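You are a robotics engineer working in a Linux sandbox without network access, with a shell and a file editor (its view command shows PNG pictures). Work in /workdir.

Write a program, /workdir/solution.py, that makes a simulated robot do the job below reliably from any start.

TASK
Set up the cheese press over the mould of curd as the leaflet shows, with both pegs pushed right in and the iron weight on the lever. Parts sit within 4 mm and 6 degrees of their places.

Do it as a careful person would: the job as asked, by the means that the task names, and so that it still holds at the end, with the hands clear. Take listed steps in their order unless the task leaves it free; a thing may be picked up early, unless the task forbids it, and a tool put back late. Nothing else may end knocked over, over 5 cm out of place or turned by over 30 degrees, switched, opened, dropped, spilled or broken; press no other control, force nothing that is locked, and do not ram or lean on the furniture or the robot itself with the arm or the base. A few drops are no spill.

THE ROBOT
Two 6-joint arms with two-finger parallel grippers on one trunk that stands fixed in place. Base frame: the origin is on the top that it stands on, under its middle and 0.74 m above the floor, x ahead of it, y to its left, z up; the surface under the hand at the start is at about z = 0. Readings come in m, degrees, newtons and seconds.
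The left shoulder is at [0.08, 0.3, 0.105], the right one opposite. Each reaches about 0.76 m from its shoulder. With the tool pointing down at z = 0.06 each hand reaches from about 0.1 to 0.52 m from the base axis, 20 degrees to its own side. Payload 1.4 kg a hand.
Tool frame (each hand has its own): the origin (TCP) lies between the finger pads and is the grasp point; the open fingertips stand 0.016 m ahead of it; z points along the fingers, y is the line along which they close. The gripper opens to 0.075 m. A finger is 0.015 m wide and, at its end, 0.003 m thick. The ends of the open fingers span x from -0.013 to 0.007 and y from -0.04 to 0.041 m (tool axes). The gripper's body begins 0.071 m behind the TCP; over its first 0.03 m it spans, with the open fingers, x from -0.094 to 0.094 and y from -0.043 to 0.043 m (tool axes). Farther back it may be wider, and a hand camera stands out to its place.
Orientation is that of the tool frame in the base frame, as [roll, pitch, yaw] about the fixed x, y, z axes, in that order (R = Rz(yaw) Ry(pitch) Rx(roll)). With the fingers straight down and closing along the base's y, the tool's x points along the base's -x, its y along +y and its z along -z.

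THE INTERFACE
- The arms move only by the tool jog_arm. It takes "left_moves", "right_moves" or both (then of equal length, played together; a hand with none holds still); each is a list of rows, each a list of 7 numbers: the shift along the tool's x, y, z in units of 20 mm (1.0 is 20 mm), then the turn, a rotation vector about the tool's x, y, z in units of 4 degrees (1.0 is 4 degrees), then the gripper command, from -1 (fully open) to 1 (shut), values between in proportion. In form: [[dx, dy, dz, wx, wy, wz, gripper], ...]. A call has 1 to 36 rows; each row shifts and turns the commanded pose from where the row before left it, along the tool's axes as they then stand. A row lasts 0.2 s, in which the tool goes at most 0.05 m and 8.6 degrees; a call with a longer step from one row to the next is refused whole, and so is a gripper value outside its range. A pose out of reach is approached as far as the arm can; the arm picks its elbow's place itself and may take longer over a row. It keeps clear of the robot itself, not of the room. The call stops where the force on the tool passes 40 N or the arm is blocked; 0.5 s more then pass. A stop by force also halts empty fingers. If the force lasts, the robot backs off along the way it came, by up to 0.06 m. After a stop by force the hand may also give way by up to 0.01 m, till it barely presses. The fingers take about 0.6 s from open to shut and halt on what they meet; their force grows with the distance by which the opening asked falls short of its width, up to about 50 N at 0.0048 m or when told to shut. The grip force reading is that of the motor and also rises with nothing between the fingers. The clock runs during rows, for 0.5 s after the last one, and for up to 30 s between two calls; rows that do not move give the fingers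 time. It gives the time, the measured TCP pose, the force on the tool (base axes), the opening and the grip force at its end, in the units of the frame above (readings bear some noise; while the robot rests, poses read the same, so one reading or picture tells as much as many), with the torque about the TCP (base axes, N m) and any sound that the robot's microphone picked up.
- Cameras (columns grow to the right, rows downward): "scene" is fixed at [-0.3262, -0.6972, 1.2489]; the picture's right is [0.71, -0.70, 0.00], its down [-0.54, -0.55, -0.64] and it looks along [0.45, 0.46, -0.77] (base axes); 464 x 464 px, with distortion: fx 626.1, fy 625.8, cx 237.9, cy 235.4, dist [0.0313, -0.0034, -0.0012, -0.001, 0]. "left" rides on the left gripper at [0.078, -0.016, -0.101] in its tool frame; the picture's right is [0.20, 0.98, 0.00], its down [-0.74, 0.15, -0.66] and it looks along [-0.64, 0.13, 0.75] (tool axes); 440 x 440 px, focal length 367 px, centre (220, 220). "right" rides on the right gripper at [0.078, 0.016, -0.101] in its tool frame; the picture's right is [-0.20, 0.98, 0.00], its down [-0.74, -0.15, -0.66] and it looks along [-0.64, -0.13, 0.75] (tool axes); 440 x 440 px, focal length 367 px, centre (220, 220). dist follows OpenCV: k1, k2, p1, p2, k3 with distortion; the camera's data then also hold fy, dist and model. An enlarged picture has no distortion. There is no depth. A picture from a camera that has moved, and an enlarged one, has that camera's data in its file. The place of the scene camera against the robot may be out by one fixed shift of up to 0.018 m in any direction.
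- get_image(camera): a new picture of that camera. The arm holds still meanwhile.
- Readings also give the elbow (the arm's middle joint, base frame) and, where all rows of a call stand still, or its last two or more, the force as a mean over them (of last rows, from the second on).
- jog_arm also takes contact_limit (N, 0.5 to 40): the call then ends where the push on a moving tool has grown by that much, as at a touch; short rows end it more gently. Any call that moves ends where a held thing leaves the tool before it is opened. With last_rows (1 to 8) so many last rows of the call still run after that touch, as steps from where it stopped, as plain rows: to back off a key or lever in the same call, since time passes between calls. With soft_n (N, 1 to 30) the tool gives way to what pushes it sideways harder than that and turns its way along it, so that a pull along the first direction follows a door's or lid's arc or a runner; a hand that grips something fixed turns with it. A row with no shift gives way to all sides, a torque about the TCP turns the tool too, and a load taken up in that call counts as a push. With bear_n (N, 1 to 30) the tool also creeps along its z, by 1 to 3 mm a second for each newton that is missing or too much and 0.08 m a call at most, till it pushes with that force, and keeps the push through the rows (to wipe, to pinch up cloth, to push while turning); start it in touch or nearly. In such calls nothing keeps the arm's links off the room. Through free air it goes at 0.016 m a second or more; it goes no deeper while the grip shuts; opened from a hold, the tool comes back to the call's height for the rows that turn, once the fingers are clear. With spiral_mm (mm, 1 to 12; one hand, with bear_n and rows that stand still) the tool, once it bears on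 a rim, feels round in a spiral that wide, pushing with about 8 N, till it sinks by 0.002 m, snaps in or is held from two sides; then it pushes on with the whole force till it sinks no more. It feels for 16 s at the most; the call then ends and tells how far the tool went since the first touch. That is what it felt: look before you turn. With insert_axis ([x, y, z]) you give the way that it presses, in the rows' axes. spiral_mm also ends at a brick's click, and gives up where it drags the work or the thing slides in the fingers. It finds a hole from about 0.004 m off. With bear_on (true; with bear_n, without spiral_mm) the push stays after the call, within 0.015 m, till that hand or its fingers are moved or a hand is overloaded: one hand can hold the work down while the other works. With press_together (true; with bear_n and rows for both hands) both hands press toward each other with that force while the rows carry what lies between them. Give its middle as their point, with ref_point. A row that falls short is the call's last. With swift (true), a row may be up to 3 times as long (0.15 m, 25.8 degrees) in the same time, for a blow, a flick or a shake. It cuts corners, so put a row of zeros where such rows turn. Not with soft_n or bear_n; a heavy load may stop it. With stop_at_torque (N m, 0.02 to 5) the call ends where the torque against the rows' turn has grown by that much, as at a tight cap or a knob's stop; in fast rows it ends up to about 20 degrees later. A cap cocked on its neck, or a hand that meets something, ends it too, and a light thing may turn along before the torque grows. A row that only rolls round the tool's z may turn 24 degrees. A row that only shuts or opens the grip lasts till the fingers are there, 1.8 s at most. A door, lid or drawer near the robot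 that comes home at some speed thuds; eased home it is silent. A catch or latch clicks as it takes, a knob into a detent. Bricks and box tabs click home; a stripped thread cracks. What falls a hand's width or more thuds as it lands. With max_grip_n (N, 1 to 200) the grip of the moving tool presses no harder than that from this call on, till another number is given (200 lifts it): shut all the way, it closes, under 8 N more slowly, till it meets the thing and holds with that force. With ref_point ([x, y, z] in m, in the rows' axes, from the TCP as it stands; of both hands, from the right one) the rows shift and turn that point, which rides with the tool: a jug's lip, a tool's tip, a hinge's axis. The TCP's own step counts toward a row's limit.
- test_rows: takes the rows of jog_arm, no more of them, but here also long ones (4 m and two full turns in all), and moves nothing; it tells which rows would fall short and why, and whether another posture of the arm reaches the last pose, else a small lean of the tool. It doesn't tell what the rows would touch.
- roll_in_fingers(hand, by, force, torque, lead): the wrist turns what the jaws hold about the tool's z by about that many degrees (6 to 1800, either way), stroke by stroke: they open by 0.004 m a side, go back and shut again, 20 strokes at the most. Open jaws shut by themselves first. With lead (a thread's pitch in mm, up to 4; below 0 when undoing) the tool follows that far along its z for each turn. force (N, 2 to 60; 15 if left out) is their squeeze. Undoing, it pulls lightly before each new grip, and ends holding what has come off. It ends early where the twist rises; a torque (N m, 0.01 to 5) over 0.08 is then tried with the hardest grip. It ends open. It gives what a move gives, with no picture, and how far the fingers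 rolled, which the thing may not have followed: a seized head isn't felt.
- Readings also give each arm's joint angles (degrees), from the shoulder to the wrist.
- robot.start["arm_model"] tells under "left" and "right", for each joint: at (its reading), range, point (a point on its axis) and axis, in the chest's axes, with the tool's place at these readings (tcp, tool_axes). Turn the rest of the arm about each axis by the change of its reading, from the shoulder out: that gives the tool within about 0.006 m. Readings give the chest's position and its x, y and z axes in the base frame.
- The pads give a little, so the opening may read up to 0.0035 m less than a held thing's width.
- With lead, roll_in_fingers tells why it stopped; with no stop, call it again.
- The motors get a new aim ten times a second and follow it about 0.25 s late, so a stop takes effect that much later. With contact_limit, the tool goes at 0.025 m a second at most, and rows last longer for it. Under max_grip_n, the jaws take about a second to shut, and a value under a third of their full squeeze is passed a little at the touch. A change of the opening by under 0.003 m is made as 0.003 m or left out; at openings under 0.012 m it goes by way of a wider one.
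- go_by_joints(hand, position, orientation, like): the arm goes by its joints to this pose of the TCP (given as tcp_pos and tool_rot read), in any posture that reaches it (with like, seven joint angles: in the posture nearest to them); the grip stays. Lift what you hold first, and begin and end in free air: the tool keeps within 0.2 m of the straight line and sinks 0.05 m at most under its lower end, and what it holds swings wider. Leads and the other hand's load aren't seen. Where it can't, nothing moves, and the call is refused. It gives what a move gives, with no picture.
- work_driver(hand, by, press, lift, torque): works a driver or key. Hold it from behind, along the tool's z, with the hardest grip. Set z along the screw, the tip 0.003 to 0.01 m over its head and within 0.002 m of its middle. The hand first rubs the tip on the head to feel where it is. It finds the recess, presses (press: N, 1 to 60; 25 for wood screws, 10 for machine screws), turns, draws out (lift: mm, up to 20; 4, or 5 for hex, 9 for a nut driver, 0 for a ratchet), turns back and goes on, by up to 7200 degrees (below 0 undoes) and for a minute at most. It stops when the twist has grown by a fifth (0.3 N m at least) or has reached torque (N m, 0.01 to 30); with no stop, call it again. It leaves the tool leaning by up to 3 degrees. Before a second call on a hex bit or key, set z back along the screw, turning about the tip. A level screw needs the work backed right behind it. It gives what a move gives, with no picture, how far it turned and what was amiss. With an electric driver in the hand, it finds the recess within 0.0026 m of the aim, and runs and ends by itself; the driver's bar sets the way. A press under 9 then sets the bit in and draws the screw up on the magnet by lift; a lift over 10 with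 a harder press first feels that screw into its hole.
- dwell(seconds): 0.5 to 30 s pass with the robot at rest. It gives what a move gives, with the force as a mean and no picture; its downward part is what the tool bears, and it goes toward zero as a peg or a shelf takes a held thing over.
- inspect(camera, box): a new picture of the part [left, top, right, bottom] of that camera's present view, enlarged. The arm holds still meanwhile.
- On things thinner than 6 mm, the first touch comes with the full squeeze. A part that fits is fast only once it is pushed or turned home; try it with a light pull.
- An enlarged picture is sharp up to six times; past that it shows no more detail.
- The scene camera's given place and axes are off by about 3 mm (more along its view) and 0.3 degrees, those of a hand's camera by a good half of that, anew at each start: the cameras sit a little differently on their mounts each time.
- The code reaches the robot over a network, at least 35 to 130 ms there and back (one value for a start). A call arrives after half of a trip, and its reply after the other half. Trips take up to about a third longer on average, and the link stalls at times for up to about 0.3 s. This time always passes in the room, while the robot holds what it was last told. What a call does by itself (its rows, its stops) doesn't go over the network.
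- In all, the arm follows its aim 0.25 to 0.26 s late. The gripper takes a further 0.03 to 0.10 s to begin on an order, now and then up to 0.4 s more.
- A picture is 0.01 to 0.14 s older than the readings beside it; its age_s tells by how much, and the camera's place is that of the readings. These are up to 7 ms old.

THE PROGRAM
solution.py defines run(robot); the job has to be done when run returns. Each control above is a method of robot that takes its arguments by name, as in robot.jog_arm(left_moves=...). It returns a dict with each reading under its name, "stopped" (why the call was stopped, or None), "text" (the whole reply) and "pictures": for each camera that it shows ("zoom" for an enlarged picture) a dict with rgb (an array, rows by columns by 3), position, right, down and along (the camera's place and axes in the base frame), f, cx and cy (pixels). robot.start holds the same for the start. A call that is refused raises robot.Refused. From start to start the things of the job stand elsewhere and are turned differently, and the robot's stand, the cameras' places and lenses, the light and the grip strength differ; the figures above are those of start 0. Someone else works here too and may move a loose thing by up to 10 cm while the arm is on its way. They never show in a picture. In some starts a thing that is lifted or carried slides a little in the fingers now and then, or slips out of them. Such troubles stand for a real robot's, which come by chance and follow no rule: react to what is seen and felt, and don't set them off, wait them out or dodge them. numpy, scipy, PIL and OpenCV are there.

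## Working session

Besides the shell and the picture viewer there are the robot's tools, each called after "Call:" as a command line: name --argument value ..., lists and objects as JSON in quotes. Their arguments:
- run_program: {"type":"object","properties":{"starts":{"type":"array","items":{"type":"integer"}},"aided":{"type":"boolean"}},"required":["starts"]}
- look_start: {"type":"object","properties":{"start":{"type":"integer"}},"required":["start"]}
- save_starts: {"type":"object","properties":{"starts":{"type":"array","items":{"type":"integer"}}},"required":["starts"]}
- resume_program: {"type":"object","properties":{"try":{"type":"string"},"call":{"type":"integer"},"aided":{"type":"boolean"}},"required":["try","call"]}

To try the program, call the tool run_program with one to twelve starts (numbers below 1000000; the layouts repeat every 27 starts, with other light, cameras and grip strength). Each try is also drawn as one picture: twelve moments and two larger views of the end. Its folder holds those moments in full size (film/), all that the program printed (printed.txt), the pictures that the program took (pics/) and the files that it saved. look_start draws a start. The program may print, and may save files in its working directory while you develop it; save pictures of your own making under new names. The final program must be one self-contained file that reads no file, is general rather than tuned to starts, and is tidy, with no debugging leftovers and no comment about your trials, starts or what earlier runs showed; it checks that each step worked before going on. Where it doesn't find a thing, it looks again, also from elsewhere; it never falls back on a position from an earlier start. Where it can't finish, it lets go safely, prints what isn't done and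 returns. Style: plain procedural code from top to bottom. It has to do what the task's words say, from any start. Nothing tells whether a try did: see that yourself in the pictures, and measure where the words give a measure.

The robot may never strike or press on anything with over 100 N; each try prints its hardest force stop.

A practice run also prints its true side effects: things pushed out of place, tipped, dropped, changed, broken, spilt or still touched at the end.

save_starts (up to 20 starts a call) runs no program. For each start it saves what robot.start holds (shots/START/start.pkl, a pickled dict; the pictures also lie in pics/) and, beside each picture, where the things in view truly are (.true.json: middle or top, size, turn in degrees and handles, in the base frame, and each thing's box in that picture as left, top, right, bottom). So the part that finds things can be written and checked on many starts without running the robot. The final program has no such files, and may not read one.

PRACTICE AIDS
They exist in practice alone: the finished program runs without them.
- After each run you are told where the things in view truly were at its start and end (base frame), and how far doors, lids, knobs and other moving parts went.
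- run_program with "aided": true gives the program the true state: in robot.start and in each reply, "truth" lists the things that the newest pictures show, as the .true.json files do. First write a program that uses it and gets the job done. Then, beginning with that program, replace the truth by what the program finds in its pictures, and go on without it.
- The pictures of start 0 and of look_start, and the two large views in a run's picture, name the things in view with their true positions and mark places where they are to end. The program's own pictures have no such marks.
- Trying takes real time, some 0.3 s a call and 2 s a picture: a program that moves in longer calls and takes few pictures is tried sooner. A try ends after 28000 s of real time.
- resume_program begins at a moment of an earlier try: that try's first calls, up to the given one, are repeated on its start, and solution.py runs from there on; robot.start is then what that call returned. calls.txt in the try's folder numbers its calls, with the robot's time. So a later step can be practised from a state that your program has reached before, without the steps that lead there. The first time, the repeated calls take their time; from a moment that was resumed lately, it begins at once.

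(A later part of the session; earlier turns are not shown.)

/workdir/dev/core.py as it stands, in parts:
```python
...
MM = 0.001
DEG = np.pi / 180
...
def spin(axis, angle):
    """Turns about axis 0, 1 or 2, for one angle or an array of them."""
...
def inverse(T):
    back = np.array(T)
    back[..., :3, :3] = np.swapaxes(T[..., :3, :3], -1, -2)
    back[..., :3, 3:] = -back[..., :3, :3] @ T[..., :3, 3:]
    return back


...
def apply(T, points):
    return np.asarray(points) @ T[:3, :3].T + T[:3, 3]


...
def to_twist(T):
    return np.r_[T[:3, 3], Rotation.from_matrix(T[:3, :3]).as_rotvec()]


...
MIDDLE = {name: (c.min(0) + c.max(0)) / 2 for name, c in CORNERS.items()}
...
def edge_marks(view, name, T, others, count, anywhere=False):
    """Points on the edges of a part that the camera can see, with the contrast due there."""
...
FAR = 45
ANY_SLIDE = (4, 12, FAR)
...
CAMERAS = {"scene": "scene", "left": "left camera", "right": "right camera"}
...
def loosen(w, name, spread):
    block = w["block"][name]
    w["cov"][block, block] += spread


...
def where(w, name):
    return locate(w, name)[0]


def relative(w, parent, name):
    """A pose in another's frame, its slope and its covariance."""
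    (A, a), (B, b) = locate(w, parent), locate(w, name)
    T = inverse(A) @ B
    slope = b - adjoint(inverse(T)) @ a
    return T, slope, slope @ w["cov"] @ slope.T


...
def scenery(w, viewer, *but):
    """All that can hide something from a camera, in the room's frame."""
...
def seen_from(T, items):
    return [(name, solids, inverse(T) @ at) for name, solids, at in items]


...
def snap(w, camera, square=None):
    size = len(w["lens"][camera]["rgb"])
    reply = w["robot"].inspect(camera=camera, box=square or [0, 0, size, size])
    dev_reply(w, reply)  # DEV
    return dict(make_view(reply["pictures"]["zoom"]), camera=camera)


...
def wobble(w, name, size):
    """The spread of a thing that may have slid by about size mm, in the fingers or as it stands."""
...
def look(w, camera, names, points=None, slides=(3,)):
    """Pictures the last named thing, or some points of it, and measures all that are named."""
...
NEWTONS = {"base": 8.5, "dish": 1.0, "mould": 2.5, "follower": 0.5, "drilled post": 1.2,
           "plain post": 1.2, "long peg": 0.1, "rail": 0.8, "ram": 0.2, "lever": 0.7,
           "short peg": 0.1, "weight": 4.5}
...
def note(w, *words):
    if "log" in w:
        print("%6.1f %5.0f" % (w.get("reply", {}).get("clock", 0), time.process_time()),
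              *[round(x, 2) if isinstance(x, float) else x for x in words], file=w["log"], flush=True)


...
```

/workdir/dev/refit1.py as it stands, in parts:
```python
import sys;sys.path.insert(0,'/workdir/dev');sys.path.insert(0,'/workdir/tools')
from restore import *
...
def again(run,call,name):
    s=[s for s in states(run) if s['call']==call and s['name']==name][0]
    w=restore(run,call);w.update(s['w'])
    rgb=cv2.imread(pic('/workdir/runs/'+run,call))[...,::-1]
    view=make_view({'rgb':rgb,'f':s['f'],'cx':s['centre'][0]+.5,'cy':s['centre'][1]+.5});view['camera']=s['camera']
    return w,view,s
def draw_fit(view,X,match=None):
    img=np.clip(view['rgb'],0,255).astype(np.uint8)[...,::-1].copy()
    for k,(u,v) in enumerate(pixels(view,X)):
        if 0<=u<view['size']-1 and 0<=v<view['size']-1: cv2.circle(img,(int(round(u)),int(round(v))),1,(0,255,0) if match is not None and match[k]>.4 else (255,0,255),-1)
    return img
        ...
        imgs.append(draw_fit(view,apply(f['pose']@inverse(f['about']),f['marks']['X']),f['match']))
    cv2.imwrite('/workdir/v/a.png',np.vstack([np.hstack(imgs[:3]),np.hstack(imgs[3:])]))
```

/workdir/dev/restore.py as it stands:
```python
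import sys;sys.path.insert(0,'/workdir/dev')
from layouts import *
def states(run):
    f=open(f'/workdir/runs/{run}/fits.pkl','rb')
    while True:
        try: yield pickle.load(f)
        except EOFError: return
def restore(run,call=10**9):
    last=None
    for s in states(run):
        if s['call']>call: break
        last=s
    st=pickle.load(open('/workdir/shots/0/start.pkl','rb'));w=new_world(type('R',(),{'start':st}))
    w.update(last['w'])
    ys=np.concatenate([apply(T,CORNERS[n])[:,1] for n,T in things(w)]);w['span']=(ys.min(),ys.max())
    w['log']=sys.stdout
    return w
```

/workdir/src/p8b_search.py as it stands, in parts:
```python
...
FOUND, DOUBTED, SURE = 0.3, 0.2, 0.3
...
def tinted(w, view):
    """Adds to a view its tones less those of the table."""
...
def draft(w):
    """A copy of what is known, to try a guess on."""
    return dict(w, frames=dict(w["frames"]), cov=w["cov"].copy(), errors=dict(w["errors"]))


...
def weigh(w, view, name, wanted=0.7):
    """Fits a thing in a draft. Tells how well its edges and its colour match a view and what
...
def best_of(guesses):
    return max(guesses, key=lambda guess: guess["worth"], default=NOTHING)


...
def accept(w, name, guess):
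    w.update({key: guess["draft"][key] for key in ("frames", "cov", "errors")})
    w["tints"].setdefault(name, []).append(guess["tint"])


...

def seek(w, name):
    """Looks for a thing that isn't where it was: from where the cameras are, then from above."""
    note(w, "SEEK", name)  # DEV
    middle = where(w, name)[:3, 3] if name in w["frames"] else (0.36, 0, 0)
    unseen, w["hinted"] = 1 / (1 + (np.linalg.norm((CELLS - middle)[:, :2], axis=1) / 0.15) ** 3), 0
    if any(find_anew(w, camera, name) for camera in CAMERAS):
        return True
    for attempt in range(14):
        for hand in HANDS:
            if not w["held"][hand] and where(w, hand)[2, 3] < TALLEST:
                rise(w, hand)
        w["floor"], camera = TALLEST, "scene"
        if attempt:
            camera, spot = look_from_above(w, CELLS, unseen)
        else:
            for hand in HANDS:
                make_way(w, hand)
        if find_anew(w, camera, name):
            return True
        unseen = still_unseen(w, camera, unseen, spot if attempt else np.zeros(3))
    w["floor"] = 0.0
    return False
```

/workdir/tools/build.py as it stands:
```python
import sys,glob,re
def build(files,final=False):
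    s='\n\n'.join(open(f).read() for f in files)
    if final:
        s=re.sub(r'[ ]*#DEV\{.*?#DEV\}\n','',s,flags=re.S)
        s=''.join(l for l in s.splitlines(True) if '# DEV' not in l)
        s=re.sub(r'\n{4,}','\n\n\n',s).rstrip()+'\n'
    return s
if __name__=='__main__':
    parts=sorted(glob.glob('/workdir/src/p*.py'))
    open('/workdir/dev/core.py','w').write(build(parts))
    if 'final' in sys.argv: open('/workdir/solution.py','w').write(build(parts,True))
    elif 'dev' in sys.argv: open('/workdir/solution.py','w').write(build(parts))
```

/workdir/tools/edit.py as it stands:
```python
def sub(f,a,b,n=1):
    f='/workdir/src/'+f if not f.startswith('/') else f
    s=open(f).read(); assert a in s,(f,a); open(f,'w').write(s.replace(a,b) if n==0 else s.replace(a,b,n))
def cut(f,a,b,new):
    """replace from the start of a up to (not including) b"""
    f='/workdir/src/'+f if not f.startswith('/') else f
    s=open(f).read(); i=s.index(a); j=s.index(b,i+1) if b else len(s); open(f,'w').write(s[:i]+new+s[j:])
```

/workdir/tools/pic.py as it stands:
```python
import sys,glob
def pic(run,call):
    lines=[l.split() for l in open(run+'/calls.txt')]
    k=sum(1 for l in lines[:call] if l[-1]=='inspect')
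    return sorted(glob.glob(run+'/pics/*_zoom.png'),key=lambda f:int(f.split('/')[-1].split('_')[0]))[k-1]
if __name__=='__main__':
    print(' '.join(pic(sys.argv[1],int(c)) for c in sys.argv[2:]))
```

```bash
cd /workdir && cat src/p6_motion.py
```

```text
# ---------------------------------------------------------------- moving
#
# The joints are springs with friction: the aim sent to them differs from the posture
# wanted by the sag under the load and by the friction's band.

def aim_for(w, hand, q):
    return q - load_torques(w, hand, links(hand, q)) / STIFFNESS + w["bias"][hand]


def rows_for(w, hand, aims, split=True):
    """The rows of jog_arm that lead through these aims."""
    grip = 1.0 if w["held"][hand] else float(1 - 2 * w["opening"][hand] / OPEN)
    rows, last = [], w["aim"][hand]
    for aim in np.clip(aims, LOW - DEG, HIGH + DEG):
        far, turn = gap(tool_pose(hand, last), tool_pose(hand, aim))
        count = int(max(far / 0.042, turn / (7.5 * DEG)) * split) + 1
        T = tool_pose(hand, np.linspace(last, aim, count + 1))
        for step in inverse(T[:-1]) @ T[1:]:
            rows.append((to_twist(step) / np.repeat([0.02, 4 * DEG], 3)).tolist() + [grip])
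        last = aim
    return rows, last


def send(w, hand, aims):
    """Plays the aims, one a row; False if the robot stopped on the way."""
    rows, last = rows_for(w, hand, aims)
    before = w["q"][hand], w["aim"][hand]  # DEV
    for k in range(0, len(rows), 36):
        reply = take_in(w, w["robot"].jog_arm(**{hand + "_moves": rows[k:k + 36]}))
        if reply["stopped"]:
            note(w, "STOPPED", reply["stopped"])  # DEV
            lose_aim(w, hand)
            return False
    w["aim"][hand] = last
    dev_sent(w, hand, before, aims)  # DEV
    return True


def lose_aim(w, hand):
    """After a stop, or at a joint's end, the robot aims at where it is."""
    if w["held"][hand] and not holds(w, hand):
        w["load"][hand] = (0.0, np.zeros(3))
    w["bias"][hand] = np.zeros(6)
    w["aim"][hand] = aim_for(w, hand, w["q"][hand])


def eased(length, speed):
    t = np.linspace(0, 1, int(length / speed / 0.2) + 3)[1:]
    return t * t * (3 - 2 * t)


def stays_upright(w, name):
    return name in UPRIGHT and where(w, name)[2, 2] > np.cos(18 * DEG)


def travel(w, hand, goal):
    """Takes the arm through free air to a posture; False if there is no way."""
    name = w["held"][hand]
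    upright = w["frames"][name][1][:3, 2] if stays_upright(w, name) else None
    if name and not holds(w, hand):
        return False
    if np.isnan(goal).any() or room(space_for(w, hand), goal[None])[0] < 0:
        note(w, "GOAL not free", hand, goal / DEG)  # DEV
        return False
    for wanted in (0.035, 0.022, 0.022, 0.012):
        path = find_path(space_for(w, hand), w["q"][hand], goal, wanted, upright)
        note(w, "path", hand, wanted, path and len(path))  # DEV
        if path is None:
            continue
        speed = (0.14 if w["held"][hand] else 0.22) * (1 if wanted > 0.03 else 0.6)
        q = np.vstack([a + eased(np.linalg.norm((b - a) * LEVERS), speed)[:, None] * (b - a)
                       for a, b in zip(path, path[1:])])
        aims = aim_for(w, hand, q)
        trial = rows_for(w, hand, aims[::-(len(aims) // 36 + 1)][::-1], split=False)[0]
        if would_fall_short(w, hand, trial):
            if joint_room(w["q"][hand]) < 6 * DEG:
                lose_aim(w, hand)
            continue
        if dev_drop(w, hand, aims):  # DEV
            return False  # DEV
        if not send(w, hand, aims + FRICTION * np.tanh((goal - path[-2]) / DEG)):
            return False
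        miss = goal - w["q"][hand]
        note(w, "arrived", hand, miss / DEG)  # DEV
        if np.linalg.norm(miss * LEVERS) < 0.03:
            w["bias"][hand] = w["bias"][hand] + 0.5 * miss
            return True
        lose_aim(w, hand)
    return False


def would_fall_short(w, hand, rows):
    try:
        reply = w["robot"].test_rows(**{hand + "_moves": rows})
    except w["robot"].Refused:
        return False
    if hand + " hand would fall short" in reply:  # DEV
        note(w, "SHORT", reply["text"])  # DEV
    return hand + " hand would fall short" in reply


def glide(w, hand, T, speed=0.04):
    """Moves the tool straight to T; the friction is met as each joint sets off."""
    start = where(w, hand)
    far, turn = gap(start, T)
    shares = eased(max(far, 0.2 * turn), speed)
    q = reading_for(w, hand, np.array([between(start, T, s) for s in shares]))
    if np.isnan(q).any() or abs(np.diff(q, axis=0, prepend=w["q"][hand][None])).max() > 0.3:
        note(w, "GLIDE out of reach")  # DEV
        return False
    lag = w["aim"][hand] - aim_for(w, hand, w["q"][hand])
    low, high = np.minimum(lag, -FRICTION), np.maximum(lag, FRICTION)
    aims = []
    for posture, step in zip(q, np.diff(q, axis=0, prepend=w["q"][hand][None])):
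        lag = np.clip(lag + 3 * step, low, high)
        aims.append(aim_for(w, hand, posture) + lag)
    return send(w, hand, aims)


def push_on(w, hand, way=np.zeros(3)):
    """The force that the arm's springs put on the tool, beyond what it takes to carry its load along a way."""
    q = w["q"][hand]
    arms = np.array([torques(hand, links(hand, q), (0, 0, 0), axis) for axis in np.eye(3)]).T
    step = np.nan_to_num(joints_for(hand, moved(tool_pose(hand, q), 0.003 * way)) - q)
    lag = (w["aim"][hand] - aim_for(w, hand, q)) / FRICTION - np.tanh(step / (0.15 * DEG))
    return np.linalg.lstsq(arms / (FRICTION * STIFFNESS)[:, None], lag, rcond=None)[0]


def nudge(w, hand, T, enough=0.0008, tries=3):
    """Adds what is missing to the aim till the tool is at T, or is held back."""
    for _ in range(tries):
        far, turn = gap(where(w, hand), T)
        miss = reading_for(w, hand, T) - w["q"][hand]
        if max(far, 0.12 * turn) < enough or not abs(miss).max() < 0.2:
            break
        if np.linalg.norm(push_on(w, hand)) > 8 + 0.5 * w["load"][hand][0]:
            break
        send(w, hand, [w["aim"][hand] + miss])


def relax(w, hand):
    """Takes all push off the arm where it stands."""
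    send(w, hand, np.linspace(w["aim"][hand], aim_for(w, hand, w["q"][hand]), 4)[1:])


def work_fingers(w, hand, rows=4):
    return send(w, hand, [w["aim"][hand]] * rows)


def park(w, hand):
    return abs(w["q"][hand] - PARK).max() < 0.05 or travel(w, hand, PARK)


def set_opening(w, hand, opening):
    """Chooses the fingers' opening for the next moves; a hand that has no room for it leaves its place first."""
    changed = dict(w, opening={**w["opening"], hand: opening})
    before, after = (room(space_for(state, hand), w["q"][hand][None])[0] for state in (w, changed))
    if after < min(before - 0.002, 0.012):
        park(w, hand)
    w["opening"][hand] = opening


def make_way(w, hand):
    """Parks the other arm, unless it holds something."""
    if not w["held"][OTHER[hand]]:
        park(w, OTHER[hand])


def rise(w, hand):
    """Lifts a hand straight up from among the things, tilting it no more than its wrist needs."""
    start = tool_pose(hand, w["q"][hand])
    axis = unit(np.cross(start[:3, 3] - shoulder(hand), UP))
    T = np.tile(start, (70, 1, 1))
    T[:, :3, :3] = Rotation.from_rotvec(np.outer(np.arange(len(T)) * DEG, axis)).as_matrix() @ start[:3, :3]
    way = []
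    for height in eased(0.25, 0.07) * max(TALLEST + 0.08 - start[2, 3], 0):
        q = joints_for(hand, moved(T, height * UP))
        way += list(q[joint_room(q) > DEG][:1])
    free = room(space_for(w, hand), np.array([w["q"][hand]] + way))
    way = way[:np.argmax(np.r_[free[1:] < min(free[0] - 0.002, 0.01), True])]
    return bool(way) and send(w, hand, way)


def around(point, reach):
    return point + reach * np.vstack([np.eye(3), -np.eye(3)])


def doubt_after(w, hand, q, names, points, spread):
    """How unsure the offset between the named things would be after a look from this posture."""
    w = dict(w, q={**w["q"], hand: q})
    square, T = window(w, hand, names[-1], points), where(w, CAMERAS[hand])
    if square is None:
        return spread
    noise = np.zeros((3, 3))
    for name in names:
        marks = marks_due(w, hand, square, name)
        across = marks["normal"] @ T[:3, :2].T * (np.sqrt(marks["length"]) / marks["X"][:, 2])[:, None]
        noise += np.linalg.inv(across.T @ across * 2000 + np.eye(3) * 1e4) + np.eye(3) * 0.0002 ** 2
    return spread - spread @ np.linalg.solve(spread + noise, spread)


def go_to_any(w, hand, postures):
    return any(travel(w, hand, reading_for(w, hand, tool_pose(hand, q))) for q in postures[:3])


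def facing(w, space, point, distances, height):
    """Free postures in which a hand's camera has a point well in view, from above some height."""
    rng, hand = w["rng"], space["hand"]
    ahead = distances[:, None] * rng.normal((0, -0.2, 1), (0.13, 0.07, 0), (len(distances), 3))
    T = tool_pose(hand, rng.uniform(LOW, HIGH, (len(ahead), 6)))
    T[:, :3, 3] = point - np.einsum("nij,nj->ni", T[:, :3, :3], apply(w["frames"][CAMERAS[hand]][1], ahead))
    q = joints_for(hand, T)
    q = q[(joint_room(q) > 8 * DEG) & (np.sin(q[:, 4]) > 0.3) & (T[:, 2, 3] > height)][:700]
    return q[room(space, q) > 0.036][:40] if len(q) else q


def overlook(w, spot, points, weights):
    """Takes the camera of an empty hand high over a spot, to where it sees most of the points."""
    choices = []
    for hand in (hand for hand in HANDS if not w["held"][hand]):
        set_opening(w, hand, OPEN)
        parked = dict(w, q={other: w["q"][other] if w["held"][other] else PARK for other in HANDS})
        q = facing(w, space_for(parked, hand), spot, w["rng"].uniform(0.4, 0.65, 60000), TALLEST + 0.04)
        gains = np.array([in_sight(dict(w, q={**parked["q"], hand: reading_for(w, hand, T)}), hand, points) @ weights
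                          * (T[2, 3] / np.linalg.norm(T[:3, 3] - spot)) ** 0.5 for T in tool_pose(hand, q)])
        choices.append((gains.max(initial=0) * w["rng"].uniform(0.8, 1), hand, q[np.argsort(-gains)]))
    _, hand, postures = max(choices)
    note(w, "overlook", spot / MM, [(round(g, 1), len(q)) for g, _, q in choices], weights.sum())  # DEV
    make_way(w, hand)
    go_to_any(w, hand, postures)
    return hand


def watch(w, hand, names, points, spread, keep_off=np.zeros((0, 4))):
    """Takes an empty hand's camera to where it best tells these points of the last named thing."""
    set_opening(w, hand, OPEN)
    space = space_for(w, hand)
    space["robot"] = np.vstack([space["robot"], keep_off])
    q = facing(w, space, apply(where(w, names[-1]), points.mean(0)), 0.18 + w["rng"].exponential(0.08, 12000), 0.05)
    costs = [np.sqrt(np.trace(doubt_after(w, hand, posture, names, points, spread)))
             * (1 + 0.2 * np.linalg.norm((posture - w["q"][hand]) * LEVERS)) for posture in q]
    note(w, "watch", hand, names, len(q), np.sqrt(np.trace(spread)) / MM, np.sort(costs)[:3] / MM)  # DEV
    return go_to_any(w, hand, q[np.argsort(costs)])
```

```bash
cd /workdir && sed -n '1874,$p' runs/030_start24/log.txt | grep -av "   fit\|path\|arrived\|at grasp\|TRUTH" | cut -c1-150 | head -50; echo; sed -n '2038,$p' runs/030_start62/log.txt | grep -av "   fit\|path\|arrived\|at grasp\|TRUTH" | cut -c1-150 | head -50
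```

```text
1583.4   532 PUT IN short peg left [ 0.3 -1.   0. ] [ 44.1 -14.  148.1 -45.3  58.9 -85.8]
1605.3   534 line up short peg [49.9  2.3] 1.17
1605.3   535 watch right ['drilled post', 'short peg'] 40 1.17 [0.6 0.7 0.7]
1614.6   536 line up short peg [45.6  2. ] 0.51
1618.0   536 line up short peg [47.4  1.6] 0.5
1621.4   536 line up short peg [46.4  1.1] 0.5
1624.8   536 line up short peg [46.7  0.4] 0.48
1624.8   537 TAKE lever right [61.2 -2.7 22.2] [0.7 0.7 0. ] 1
1648.7   539 closed 21.6 50.1
1649.9   540 LEVEL [0.1 1.5 5.7] [-0.1  4.6 -0.5] [ 0.6  0.4 -0.2]
1653.8   540 LEVEL [0.5 1.2 2.2] [ 0.4 -0.3 -0.6] [-2.8 -0.9  0.2]
1656.9   541 LEVEL [1.2 1.6 2.1] [ 0.4 -0.  -0.2] [-4.2 -1.5 -0.6]
1659.8   541 LEVEL [0.1 1.  1.3] [ 0.1  0.  -0.2] [-4.3 -1.3 -1.1]
1664.4   541 line up short peg [50.9  3.3] 0.77
1665.4   542 line up short peg [48.7  2.9] 0.7
1666.8   542 line up short peg [45.8  2. ] 0.78
1669.8   542 line up short peg [46.7  2.8] 0.83
1673.8   543 line up short peg [47.6  1.3] 0.87
1673.8   543 drive [47.6  1.3] -0.0 0.0 [ 1.1 -2.8 -0.2] 0.2
1675.2   543 drive [44.2  1.5] 1.2 1.2 [ 2.4 -4.6  0.1] 0.3
1676.4   543 drive [39.   0.5] 0.5 0.8 [ 1.5 -3.3 -0.1] 0.3
1677.6   543 drive [34.2  1. ] 0.9 0.8 [ 1.7 -3.7  0. ] 0.2
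1678.7   543 drive [28.9  0.5] 1.2 0.8 [ 2.  -4.3  0. ] 0.2
1679.9   543 drive [24.5  0.5] 0.2 0.8 [ 0.8 -2.1  0.4] 0.3
1680.8   543 drive [20.8  0.5] 0.5 0.8 [ 1.  -2.4  0.2] 0.2
1686.3   544 drive [22.8  0.2] 0.2 0.8 [ 0.7 -2.   0.2] 0.2
1688.0   544 drive [18.5  0.1] 0.9 0.8 [ 1.4 -2.9 -0. ] 0.2
1689.0   544 drive [15.2  0.6] 1.7 0.8 [ 2.2 -3.8  0.1] 0.4
1689.0   544 drive [15.9  0.7] 1.7 0.8 [ 2.2 -3.8  0.1] 0.4
1690.5   544 drive [10.8  0.5] 1.9 0.8 [ 2.4 -4.1 -0.1] 0.1
1691.5   544 drive [6.7 0.6] 0.9 0.8 [ 1.1 -1.9  0.2] 0.2
1692.6   544 drive [2.8 0.7] 1.5 0.8 [ 1.8 -2.5  0.5] 0.3
1693.6   544 drive [1.8 0.9] 3.8 0.8 [ 4.2 -5.7  0.4] 1.1
1693.6   544 driven [3.9 0.7]
1693.6   544 drive [3.9 0.7] 3.8 0.8 [ 4.2 -5.7  0.4] 1.5
1695.2   545 drive [3.6 2.5] 7.0 0.8 [  8.  -10.9  -0.1] 1.3
1695.2   545 driven [2.8 2.4]
1695.2   545 drive [2.8 2.4] 7.0 0.8 [  8.  -10.9  -0.1] 0.7
1695.2   545 driven [3.7 0.4]
1723.2   557 EXAMINE short peg [9.4 0.5] 0.66
1723.2   557 EXAMINE short peg [9.4 0.5] 0.66
1723.2   557 EXAMINE short peg [9.4 0.5] 0.66
1723.2   557 EXAMINE short peg [9.4 0.5] 0.66
1723.2   557 RESULT short peg [ 0.4  0.7 -9.4  1.3  0.2  0.1] False
1723.2   558 FINISH short peg 1.0 1
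1723.2   558 TAKE short peg left [ -0.6  -0.6 -18.8] [ 0.8 -0.4 -0.4] 0
1749.3   559 closed 16.8 50.6
1750.4   559 drive [11.6  1.1] -1.0 0.0 [-0.  0.  0.] 2.4
1751.6   559 drive [8.3 0.7] 0.1 0.0 [ 1.1 -1.3 -1.6] 0.4
1752.6   559 drive [3.1 0.9] 0.1 0.0 [ 1.  -1.  -1.1] 0.4

1447.9   536 PUT IN short peg left [ 0.4 -0.9 -0. ] [ 50.8  -4.2 140.2 -45.5  71.3 -89.9]
1476.2   537 line up short peg [48.9  3. ] 1.7
1476.2   539 watch right ['drilled post', 'short peg'] 40 1.7 [0.7 0.8 0.8]
1487.5   540 line up short peg [46.5  1.6] 0.56
1488.8   540 line up short peg [46.3  0.6] 0.54
1488.8   540 TAKE lever right [54.2 -6.7 22.2] [0.9 0.4 0. ] 2
1503.1   542 closed 21.8 50.3
1504.3   542 LEVEL [ 2.6 -0.1  5.5] [-0.2  4.7 -0.3] [ 1.6  1.1 -0.1]
1508.4   542 LEVEL [-0.1 -0.2 -0.6] [-0.  -0.4 -0. ] [ 3.5  2.1 -0.2]
1510.2   543 line up short peg [47.9  0.4] 0.55
1510.2   543 drive [47.9  0.4] -8.7 0.0 [-6.2  8.6  0.3] 0.4
1511.3   543 drive [44.   3.6] -1.3 0.0 [ 1.4 -2.1  0.2] 0.5
1512.1   543 drive [44.   2.3] -1.2 0.0 [ 1.5 -2.3 -0. ] 0.3
1512.9   543 drive [43.5  2.4] -1.5 0.0 [ 1.2 -1.9 -0.1] 0.3
1513.8   543 drive [42.7  2.3] -2.5 0.0 [ 0.1 -0.1 -0.1] 0.4
1514.6   543 drive [41.2  0.7] -3.6 0.0 [-1.   1.6 -0.2] 0.2
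1516.0   543 drive [36.4  2.7] -0.1 0.0 [ 2.6 -3.9 -0.1] 0.5
1517.2   543 drive [31.5  1.2] 0.4 0.0 [ 3.1 -4.6  0.2] 0.2
1518.4   543 drive [26.   0.8] 0.2 0.0 [ 2.6 -3.9  0. ] 0.2
1519.7   543 drive [20.9  0.6] 0.1 0.0 [ 2.5 -3.7 -0.1] 0.2
1525.3   543 drive [21.4  0.5] -0.3 0.0 [ 2.1 -3.3 -0.2] 0.2
1527.1   543 drive [18.7  0.5] 1.1 0.0 [ 3.3 -4.5  0. ] 0.4
1528.2   543 drive [14.8  1. ] 0.6 0.0 [ 2.8 -3.4 -0.2] 0.2
1528.2   543 drive [19.1  0.8] 0.6 0.0 [ 2.8 -3.4 -0.2] 5.0
1530.1   543 drive [13.5  0.4] -1.4 0.0 [-0.8  1.3 -0.3] 0.2
1531.3   543 drive [12.   1.4] -0.1 0.0 [ 0.4  0.6 -0.3] 0.7
1532.4   543 drive [11.  2.] 1.4 0.0 [ 1.8 -0.2 -0.5] 0.7
1533.4   543 drive [10.5  1.9] 2.1 0.0 [ 2.5 -0.3 -0.5] 0.7
1534.4   543 drive [9.9 1.7] 2.5 0.0 [ 2.9 -0.1 -0.8] 0.7
1535.4   543 drive [9.3 2.2] 1.9 0.0 [ 2.3  1.7 -0.8] 0.5
1536.5   543 drive [8.9 2.2] 1.4 0.0 [ 1.7  3.5 -0.7] 0.6
1537.5   543 drive [8.5 2. ] 2.6 0.0 [ 2.9  2.7 -0.5] 0.8
1537.5   543 driven [8.5 2. ]
1537.5   543 drive [8.5 2. ] 2.6 0.0 [ 2.9  2.7 -0.5] 0.8
1538.5   544 drive [7.  1.6] 4.1 0.0 [ 4.4  1.2 -0.1] 0.7
1538.5   544 driven [7.  1.6]
1538.5   544 drive [7.  1.6] 4.1 0.0 [ 4.4  1.2 -0.1] 0.7
1538.5   544 driven [7.  1.6]
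1552.6   545 EXAMINE short peg [13.2  1.1] 1.74
1552.6   546 watch left ['drilled post', 'short peg'] 40 1.74 [1.1 1.2 1.2]
1560.6   546 EXAMINE short peg [13.5  1.3] 0.88
1560.6   547 watch right ['drilled post', 'short peg'] 40 0.88 [0.5 0.5 0.5]
1568.8   548 EXAMINE short peg [13.   1.6] 0.29
1568.8   548 EXAMINE short peg [13.   1.6] 0.29
1568.8   548 RESULT short peg [ -0.8   1.4 -12.8   5.1   3.6   0.1] False
1575.1   549 FINISH short peg 1.0 1
1575.1   549 TAKE short peg left [ -0.6  -0.6 -18.8] [ 0.8 -0.5 -0.4] 0
1595.7   550 closed 16.8 50.3
1596.9   550 drive [13.3  0.8] -0.7 0.0 [ 0.2 -0.1 -0.2] 6.1
1598.7   550 drive [10.4  1.4] 0.1 0.0 [ 0.8 -0.1 -0.9] 0.4
```

```bash
cd /workdir && grep -a "line up" runs/02[5-9]_*/log.txt runs/030_*/log.txt | awk '$NF>1.5' | grep -av "short peg" | awk '{print $1}' | sort | uniq -c | sort -rn | head -5; grep -a -l "" runs/02[5-9]_*/log.txt runs/030_*/log.txt | while read f; do awk -v f=$f '/line up/{l=$0; d=$NF} / drive /{ if(l!="" && d>1.5) print f, l; l=""}' $f; done | cut -c1-120
```

```text
      8 runs/029_start15/log.txt:
      6 runs/029_start17/log.txt:
      6 runs/026_start23/log.txt:
      6 runs/025_start9/log.txt:
      5 runs/030_start61/log.txt:
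runs/025_start9/log.txt  989.7   309 line up rail [94.5  0.4] 3.84
runs/025_start9/log.txt 1014.7   311 line up rail [94.5  0.3] 3.95
runs/025_start9/log.txt 1054.2   313 line up rail [94.   1.2] 2.79
runs/026_start23/log.txt  663.1   305 line up plain post [35.1  0.3] 2.28
runs/026_start9/log.txt  604.5   207 line up plain post [34.4  1.9] 1.98
runs/027_start2/log.txt 1111.6   304 line up lever [37.3  1. ] 1.92
runs/027_start26/log.txt 1292.7   382 line up lever [37.8  0.6] 2.01
runs/027_start5/log.txt 1834.8   551 line up lever [38.6  1.8] 2.02
runs/028_start53/log.txt 1667.6   434 line up lever [41.3  0.2] 2.03
runs/029_start15/log.txt  739.4   255 line up plain post [41.8  0.9] 1.92
runs/030_start22/log.txt  630.7   252 line up plain post [39.6  0.8] 1.59
runs/030_start61/log.txt  728.1   308 line up drilled post [37.8  0.4] 3.96
```

```bash
cd /workdir && export OMP_NUM_THREADS=1 OPENBLAS_NUM_THREADS=1 && python3 - <<'E'
import sys; sys.path.insert(0,'/workdir/tools')
from edit import sub,cut
sub('p8b_search.py','''def seek(w, name):''','''def swung(w, name, angle):
    """A draft in which a held thing has swung about the line along which the fingers close."""
    w, (hand, T) = draft(w), w["frames"][name]
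    w["frames"][name] = (hand, spin(1, angle) @ T)
    loosen(w, name, wobble(w, name, 4))
    return w


def sits_as_before(w, name):
    """Checks how a held thing sits in the fingers; False if it is found to have swung."""
    seen = [look(w, camera, [name], slides=ANY_SLIDE) for camera in CAMERAS]
    if any(seen) and False not in seen:
        return True
    views = [tinted(w, snap(w, camera)) for camera in CAMERAS]
    angles = sorted(np.arange(-88, 89, 8) * DEG, key=abs)
    tries = [[weigh(swung(w, name, angle), view, name, 0.25) for view in views] for angle in angles]
    worths = [sum(guess["worth"] for guess in some) for some in tries]
    best = best_of(tries[np.argmax(worths)])
    note(w, "SWUNG?", name, seen, angles[np.argmax(worths)] / DEG, np.array(worths) * 10)  # DEV
    if best["worth"] < FOUND or max(worths) < worths[0] + 0.15:
        return True
    accept(w, name, best)
    hand, T = w["frames"][name]
    w["load"][hand] = (NEWTONS[name], apply(T, MIDDLE[name]))
    return False


def seek(w, name):''')
E
python3 tools/build.py dev && cat > /tmp/s1.py <<'E'
import sys;sys.path.insert(0,'/workdir/dev');sys.path.insert(0,'/workdir/tools')
from refit1 import *
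import time
for call in (549,558,567):
    name='drilled post'
    w,view,s=again('030_start61',call,name)
    view=tinted(w,view); t=time.time()
    angles=np.arange(-88,89,8)
    g=[weigh(swung(w,name,a*DEG),view,name,.25) for a in angles]
    print(call,time.time()-t,[(int(a),round(float(x['worth']),2)) for a,x in zip(angles,g) if x['worth']>.03])
    b=best_of(g)
    if b['worth']: print(to_twist(b['draft']['frames'][name][1]@inverse(w['frames'][name][1]))/np.repeat([MM,DEG],3))
E
python3 /tmp/s1.py
```

```text
   0.0    14    weigh None left drilled post 0.00 = q0.20 e-0.17 t1.00 n16  s1.5
   0.0    14    weigh None left drilled post 0.00 = q0.11 e-0.15 t0.98 n30  s1.6
   0.0    14    weigh None left drilled post 0.00 = q0.13 e0.03 t0.81 n32  s2.4
   0.0    14    weigh None left drilled post 0.03 = q0.13 e0.33 t0.65 n59  s2.4
   0.0    14    weigh None left drilled post 0.17 = q0.43 e0.41 t1.00 n55  s1.5
   0.0    14    weigh None left drilled post 0.02 = q0.12 e0.21 t0.66 n34  s2.1
   0.0    14    weigh None left drilled post 0.01 = q0.14 e0.13 t0.77 n24  s2.1
   0.0    14    weigh None left drilled post 0.01 = q0.15 e0.08 t0.72 n34  s2.0
   0.0    14    weigh None left drilled post 0.01 = q0.12 e0.10 t0.71 n36  s2.1
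   0.0    14    weigh None left drilled post 0.00 = q0.12 e0.01 t0.84 n33  s3.4
   0.0    15    weigh None left drilled post 0.00 = q0.18 e-0.10 t0.79 n95  s3.1
   0.0    15    weigh None left drilled post 0.03 = q0.19 e0.46 t0.35 n11  s2.6
   0.0    15    weigh None left drilled post 0.03 = q0.25 e0.39 t0.35 n20  s1.9
   0.0    15    weigh None left drilled post 0.00 = q0.15 e0.06 t0.16 n20  s3.3
549 1.66719651222229 [(-32, 0.17)]
[ -0.   -0.    1.3   0.2 -25.2   0.1]
   0.0    15    weigh None left drilled post 0.00 = q0.09 e-0.07 t0.83 n100  s4.0
   0.0    15    weigh None left drilled post 0.01 = q0.15 e0.11 t0.91 n82  s4.2
   0.0    15    weigh None left drilled post 0.01 = q0.10 e0.09 t0.93 n90  s3.7
   0.0    15    weigh None left drilled post 0.00 = q0.09 e0.07 t0.86 n94  s3.7
   0.0    16    weigh None left drilled post 0.03 = q0.13 e0.25 t0.86 n59  s2.9
   0.0    16    weigh None left drilled post 0.04 = q0.17 e0.25 t0.87 n95  s2.9
   0.0    16    weigh None left drilled post 0.00 = q0.11 e-0.17 t0.91 n98  s2.3
   0.0    16    weigh None left drilled post 0.41 = q0.62 e0.66 t1.00 n100  s1.9
   0.0    16    weigh None left drilled post 0.21 = q0.46 e0.45 t1.00 n95  s1.3
   0.0    16    weigh None left drilled post 0.08 = q0.26 e0.32 t1.00 n91  s1.5
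   0.0    16    weigh None left drilled post 0.03 = q0.37 e0.09 t1.00 n100  s2.1
   0.0    16    weigh None left drilled post 0.06 = q0.21 e0.30 t1.00 n86  s2.5
   0.0    16    weigh None left drilled post 0.01 = q0.14 e0.05 t0.97 n43  s2.1
   0.0    16    weigh None left drilled post 0.00 = q0.16 e-0.05 t0.91 n42  s1.5
   0.0    16    weigh None left drilled post 0.00 = q0.13 e-0.24 t0.92 n36  s2.2
   0.0    16    weigh None left drilled post 0.00 = q0.12 e0.01 t1.00 n51  s2.7
   0.0    17    weigh None left drilled post 0.00 = q0.14 e-0.11 t0.92 n32  s3.8
   0.0    17    weigh None left drilled post 0.00 = q0.12 e-0.25 t0.48 n64  s3.1
   0.0    17    weigh None left drilled post 0.00 = q0.13 e-0.05 t0.56 n98  s3.5
   0.0    17    weigh None left drilled post 0.00 = q0.16 e0.03 t0.56 n92  s3.9
   0.0    17    weigh None left drilled post 0.00 = q0.13 e0.04 t0.56 n94  s3.7
   0.0    17    weigh None left drilled post 0.01 = q0.14 e0.08 t0.88 n100  s3.7
   0.0    17    weigh None left drilled post 0.00 = q0.11 e0.01 t0.33 n78  s3.2
558 1.998422622680664 [(-48, 0.04), (-32, 0.41), (-24, 0.21), (-16, 0.08), (-8, 0.03), (0, 0.06)]
[  0.   -0.    1.6   0.4 -23.9  -0.2]
   0.0    17    weigh None left drilled post 0.00 = q0.07 e-0.06 t0.59 n53  s2.9
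   0.0    17    weigh None left drilled post 0.00 = q0.10 e-0.09 t0.53 n95  s3.5
   0.0    17    weigh None left drilled post 0.01 = q0.11 e0.12 t0.85 n87  s3.5
   0.0    18    weigh None left drilled post 0.04 = q0.21 e0.18 t0.97 n99  s3.0
   0.0    18    weigh None left drilled post 0.19 = q0.45 e0.41 t1.00 n62  s2.9
   0.0    18    weigh None left drilled post 0.21 = q0.44 e0.47 t1.00 n74  s2.3
   0.0    18    weigh None left drilled post 0.51 = q0.70 e0.73 t1.00 n79  s0.8
   0.0    18    weigh None left drilled post 0.41 = q0.58 e0.71 t1.00 n72  s1.2
   0.0    18    weigh None left drilled post 0.25 = q0.39 e0.64 t1.00 n83  s2.0
   0.0    18    weigh None left drilled post 0.10 = q0.20 e0.50 t1.00 n64  s2.8
   0.0    18    weigh None left drilled post 0.04 = q0.18 e0.22 t1.00 n48  s3.6
   0.0    18    weigh None left drilled post 0.00 = q0.12 e-0.01 t1.00 n51  s4.3
   0.0    18    weigh None left drilled post -0.00 = q0.14 e-0.13 t0.99 n42  s4.9
   0.0    18    weigh None left drilled post 0.00 = q0.16 e-0.06 t0.32 n34  s3.3
567 1.244030475616455 [(-48, 0.04), (-40, 0.19), (-32, 0.21), (-24, 0.51), (-16, 0.41), (-8, 0.25), (0, 0.1), (8, 0.04)]
[ -0.2   0.    0.4   0.  -22.3  -0.2]
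```

```bash
cd /workdir && export OMP_NUM_THREADS=1 OPENBLAS_NUM_THREADS=1 && cat > /tmp/s1.py <<'E'
import sys;sys.path.insert(0,'/workdir/dev');sys.path.insert(0,'/workdir/tools')
from refit1 import *
import core
core.dev_weigh=lambda *a:None
import time
imgs=[]
for extra in (0,1):
  for call in (549,558,567):
    name='drilled post'
    w,view,s=again('030_start61',call,name)
    view=tinted(w,view); t=time.time()
    angles=np.arange(-88,89,8)
    def sw(a):
        d=swung(w,name,a*DEG)
        if extra: loosen(d,name,wobble(d,name,FAR)*.1)
        return d
    g=[weigh(sw(a),view,name,.25) for a in angles]
    print(call,round(time.time()-t,1),[(int(a),round(float(x['worth']),2)) for a,x in zip(angles,g) if x['worth']>.03])
    b=best_of(g);d=b['draft']
    print(to_twist(d['frames'][name][1]@inverse(w['frames'][name][1]))/np.repeat([MM,DEG],3), np.sqrt(np.diag(relative(w,CAMERAS['left'],name)[2]))/np.repeat([MM,DEG],3))
    cam=CAMERAS[view['camera']]
    imgs.append(draw_fit(view,edge_marks(view,name,relative(d,cam,name)[0],seen_from(where(d,cam),scenery(d,view['camera'],name)),260)['X']))
cv2.imwrite('/workdir/v/a.png',np.vstack([np.hstack(imgs[:3]),np.hstack(imgs[3:])]))
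E
python3 /tmp/s1.py
```

```text
549 1.9 [(-32, 0.17)]
[ -0.   -0.    1.3   0.2 -25.2   0.1] [24.5 25.4 30.9  4.2  4.7  3.8]
558 2.1 [(-48, 0.04), (-32, 0.41), (-24, 0.21), (-16, 0.08), (-8, 0.03), (0, 0.06)]
[  0.   -0.    1.6   0.4 -23.9  -0.2] [27.4 25.8 32.1  3.8  4.9  3.8]
567 1.4 [(-48, 0.04), (-40, 0.19), (-32, 0.21), (-24, 0.51), (-16, 0.41), (-8, 0.25), (0, 0.1), (8, 0.04)]
[ -0.2   0.    0.4   0.  -22.3  -0.2] [26.5 24.9 32.   3.8  4.9  3.8]
549 2.0 [(8, 0.03)]
[8.7 0.1 5.3 0.4 6.1 0.5] [24.5 25.4 30.9  4.2  4.7  3.8]
558 2.3 [(-24, 0.33), (-16, 0.07), (-8, 0.08), (0, 0.05)]
[ -0.2   0.    0.5   0.6 -21.8  -0.2] [27.4 25.8 32.1  3.8  4.9  3.8]
567 1.4 [(-48, 0.06), (-40, 0.13), (-32, 0.21), (-24, 0.5), (-16, 0.41), (-8, 0.17), (0, 0.08)]
[  0.5   0.    1.4   0.  -22.2  -0.2] [26.5 24.9 32.   3.8  4.9  3.8]
```

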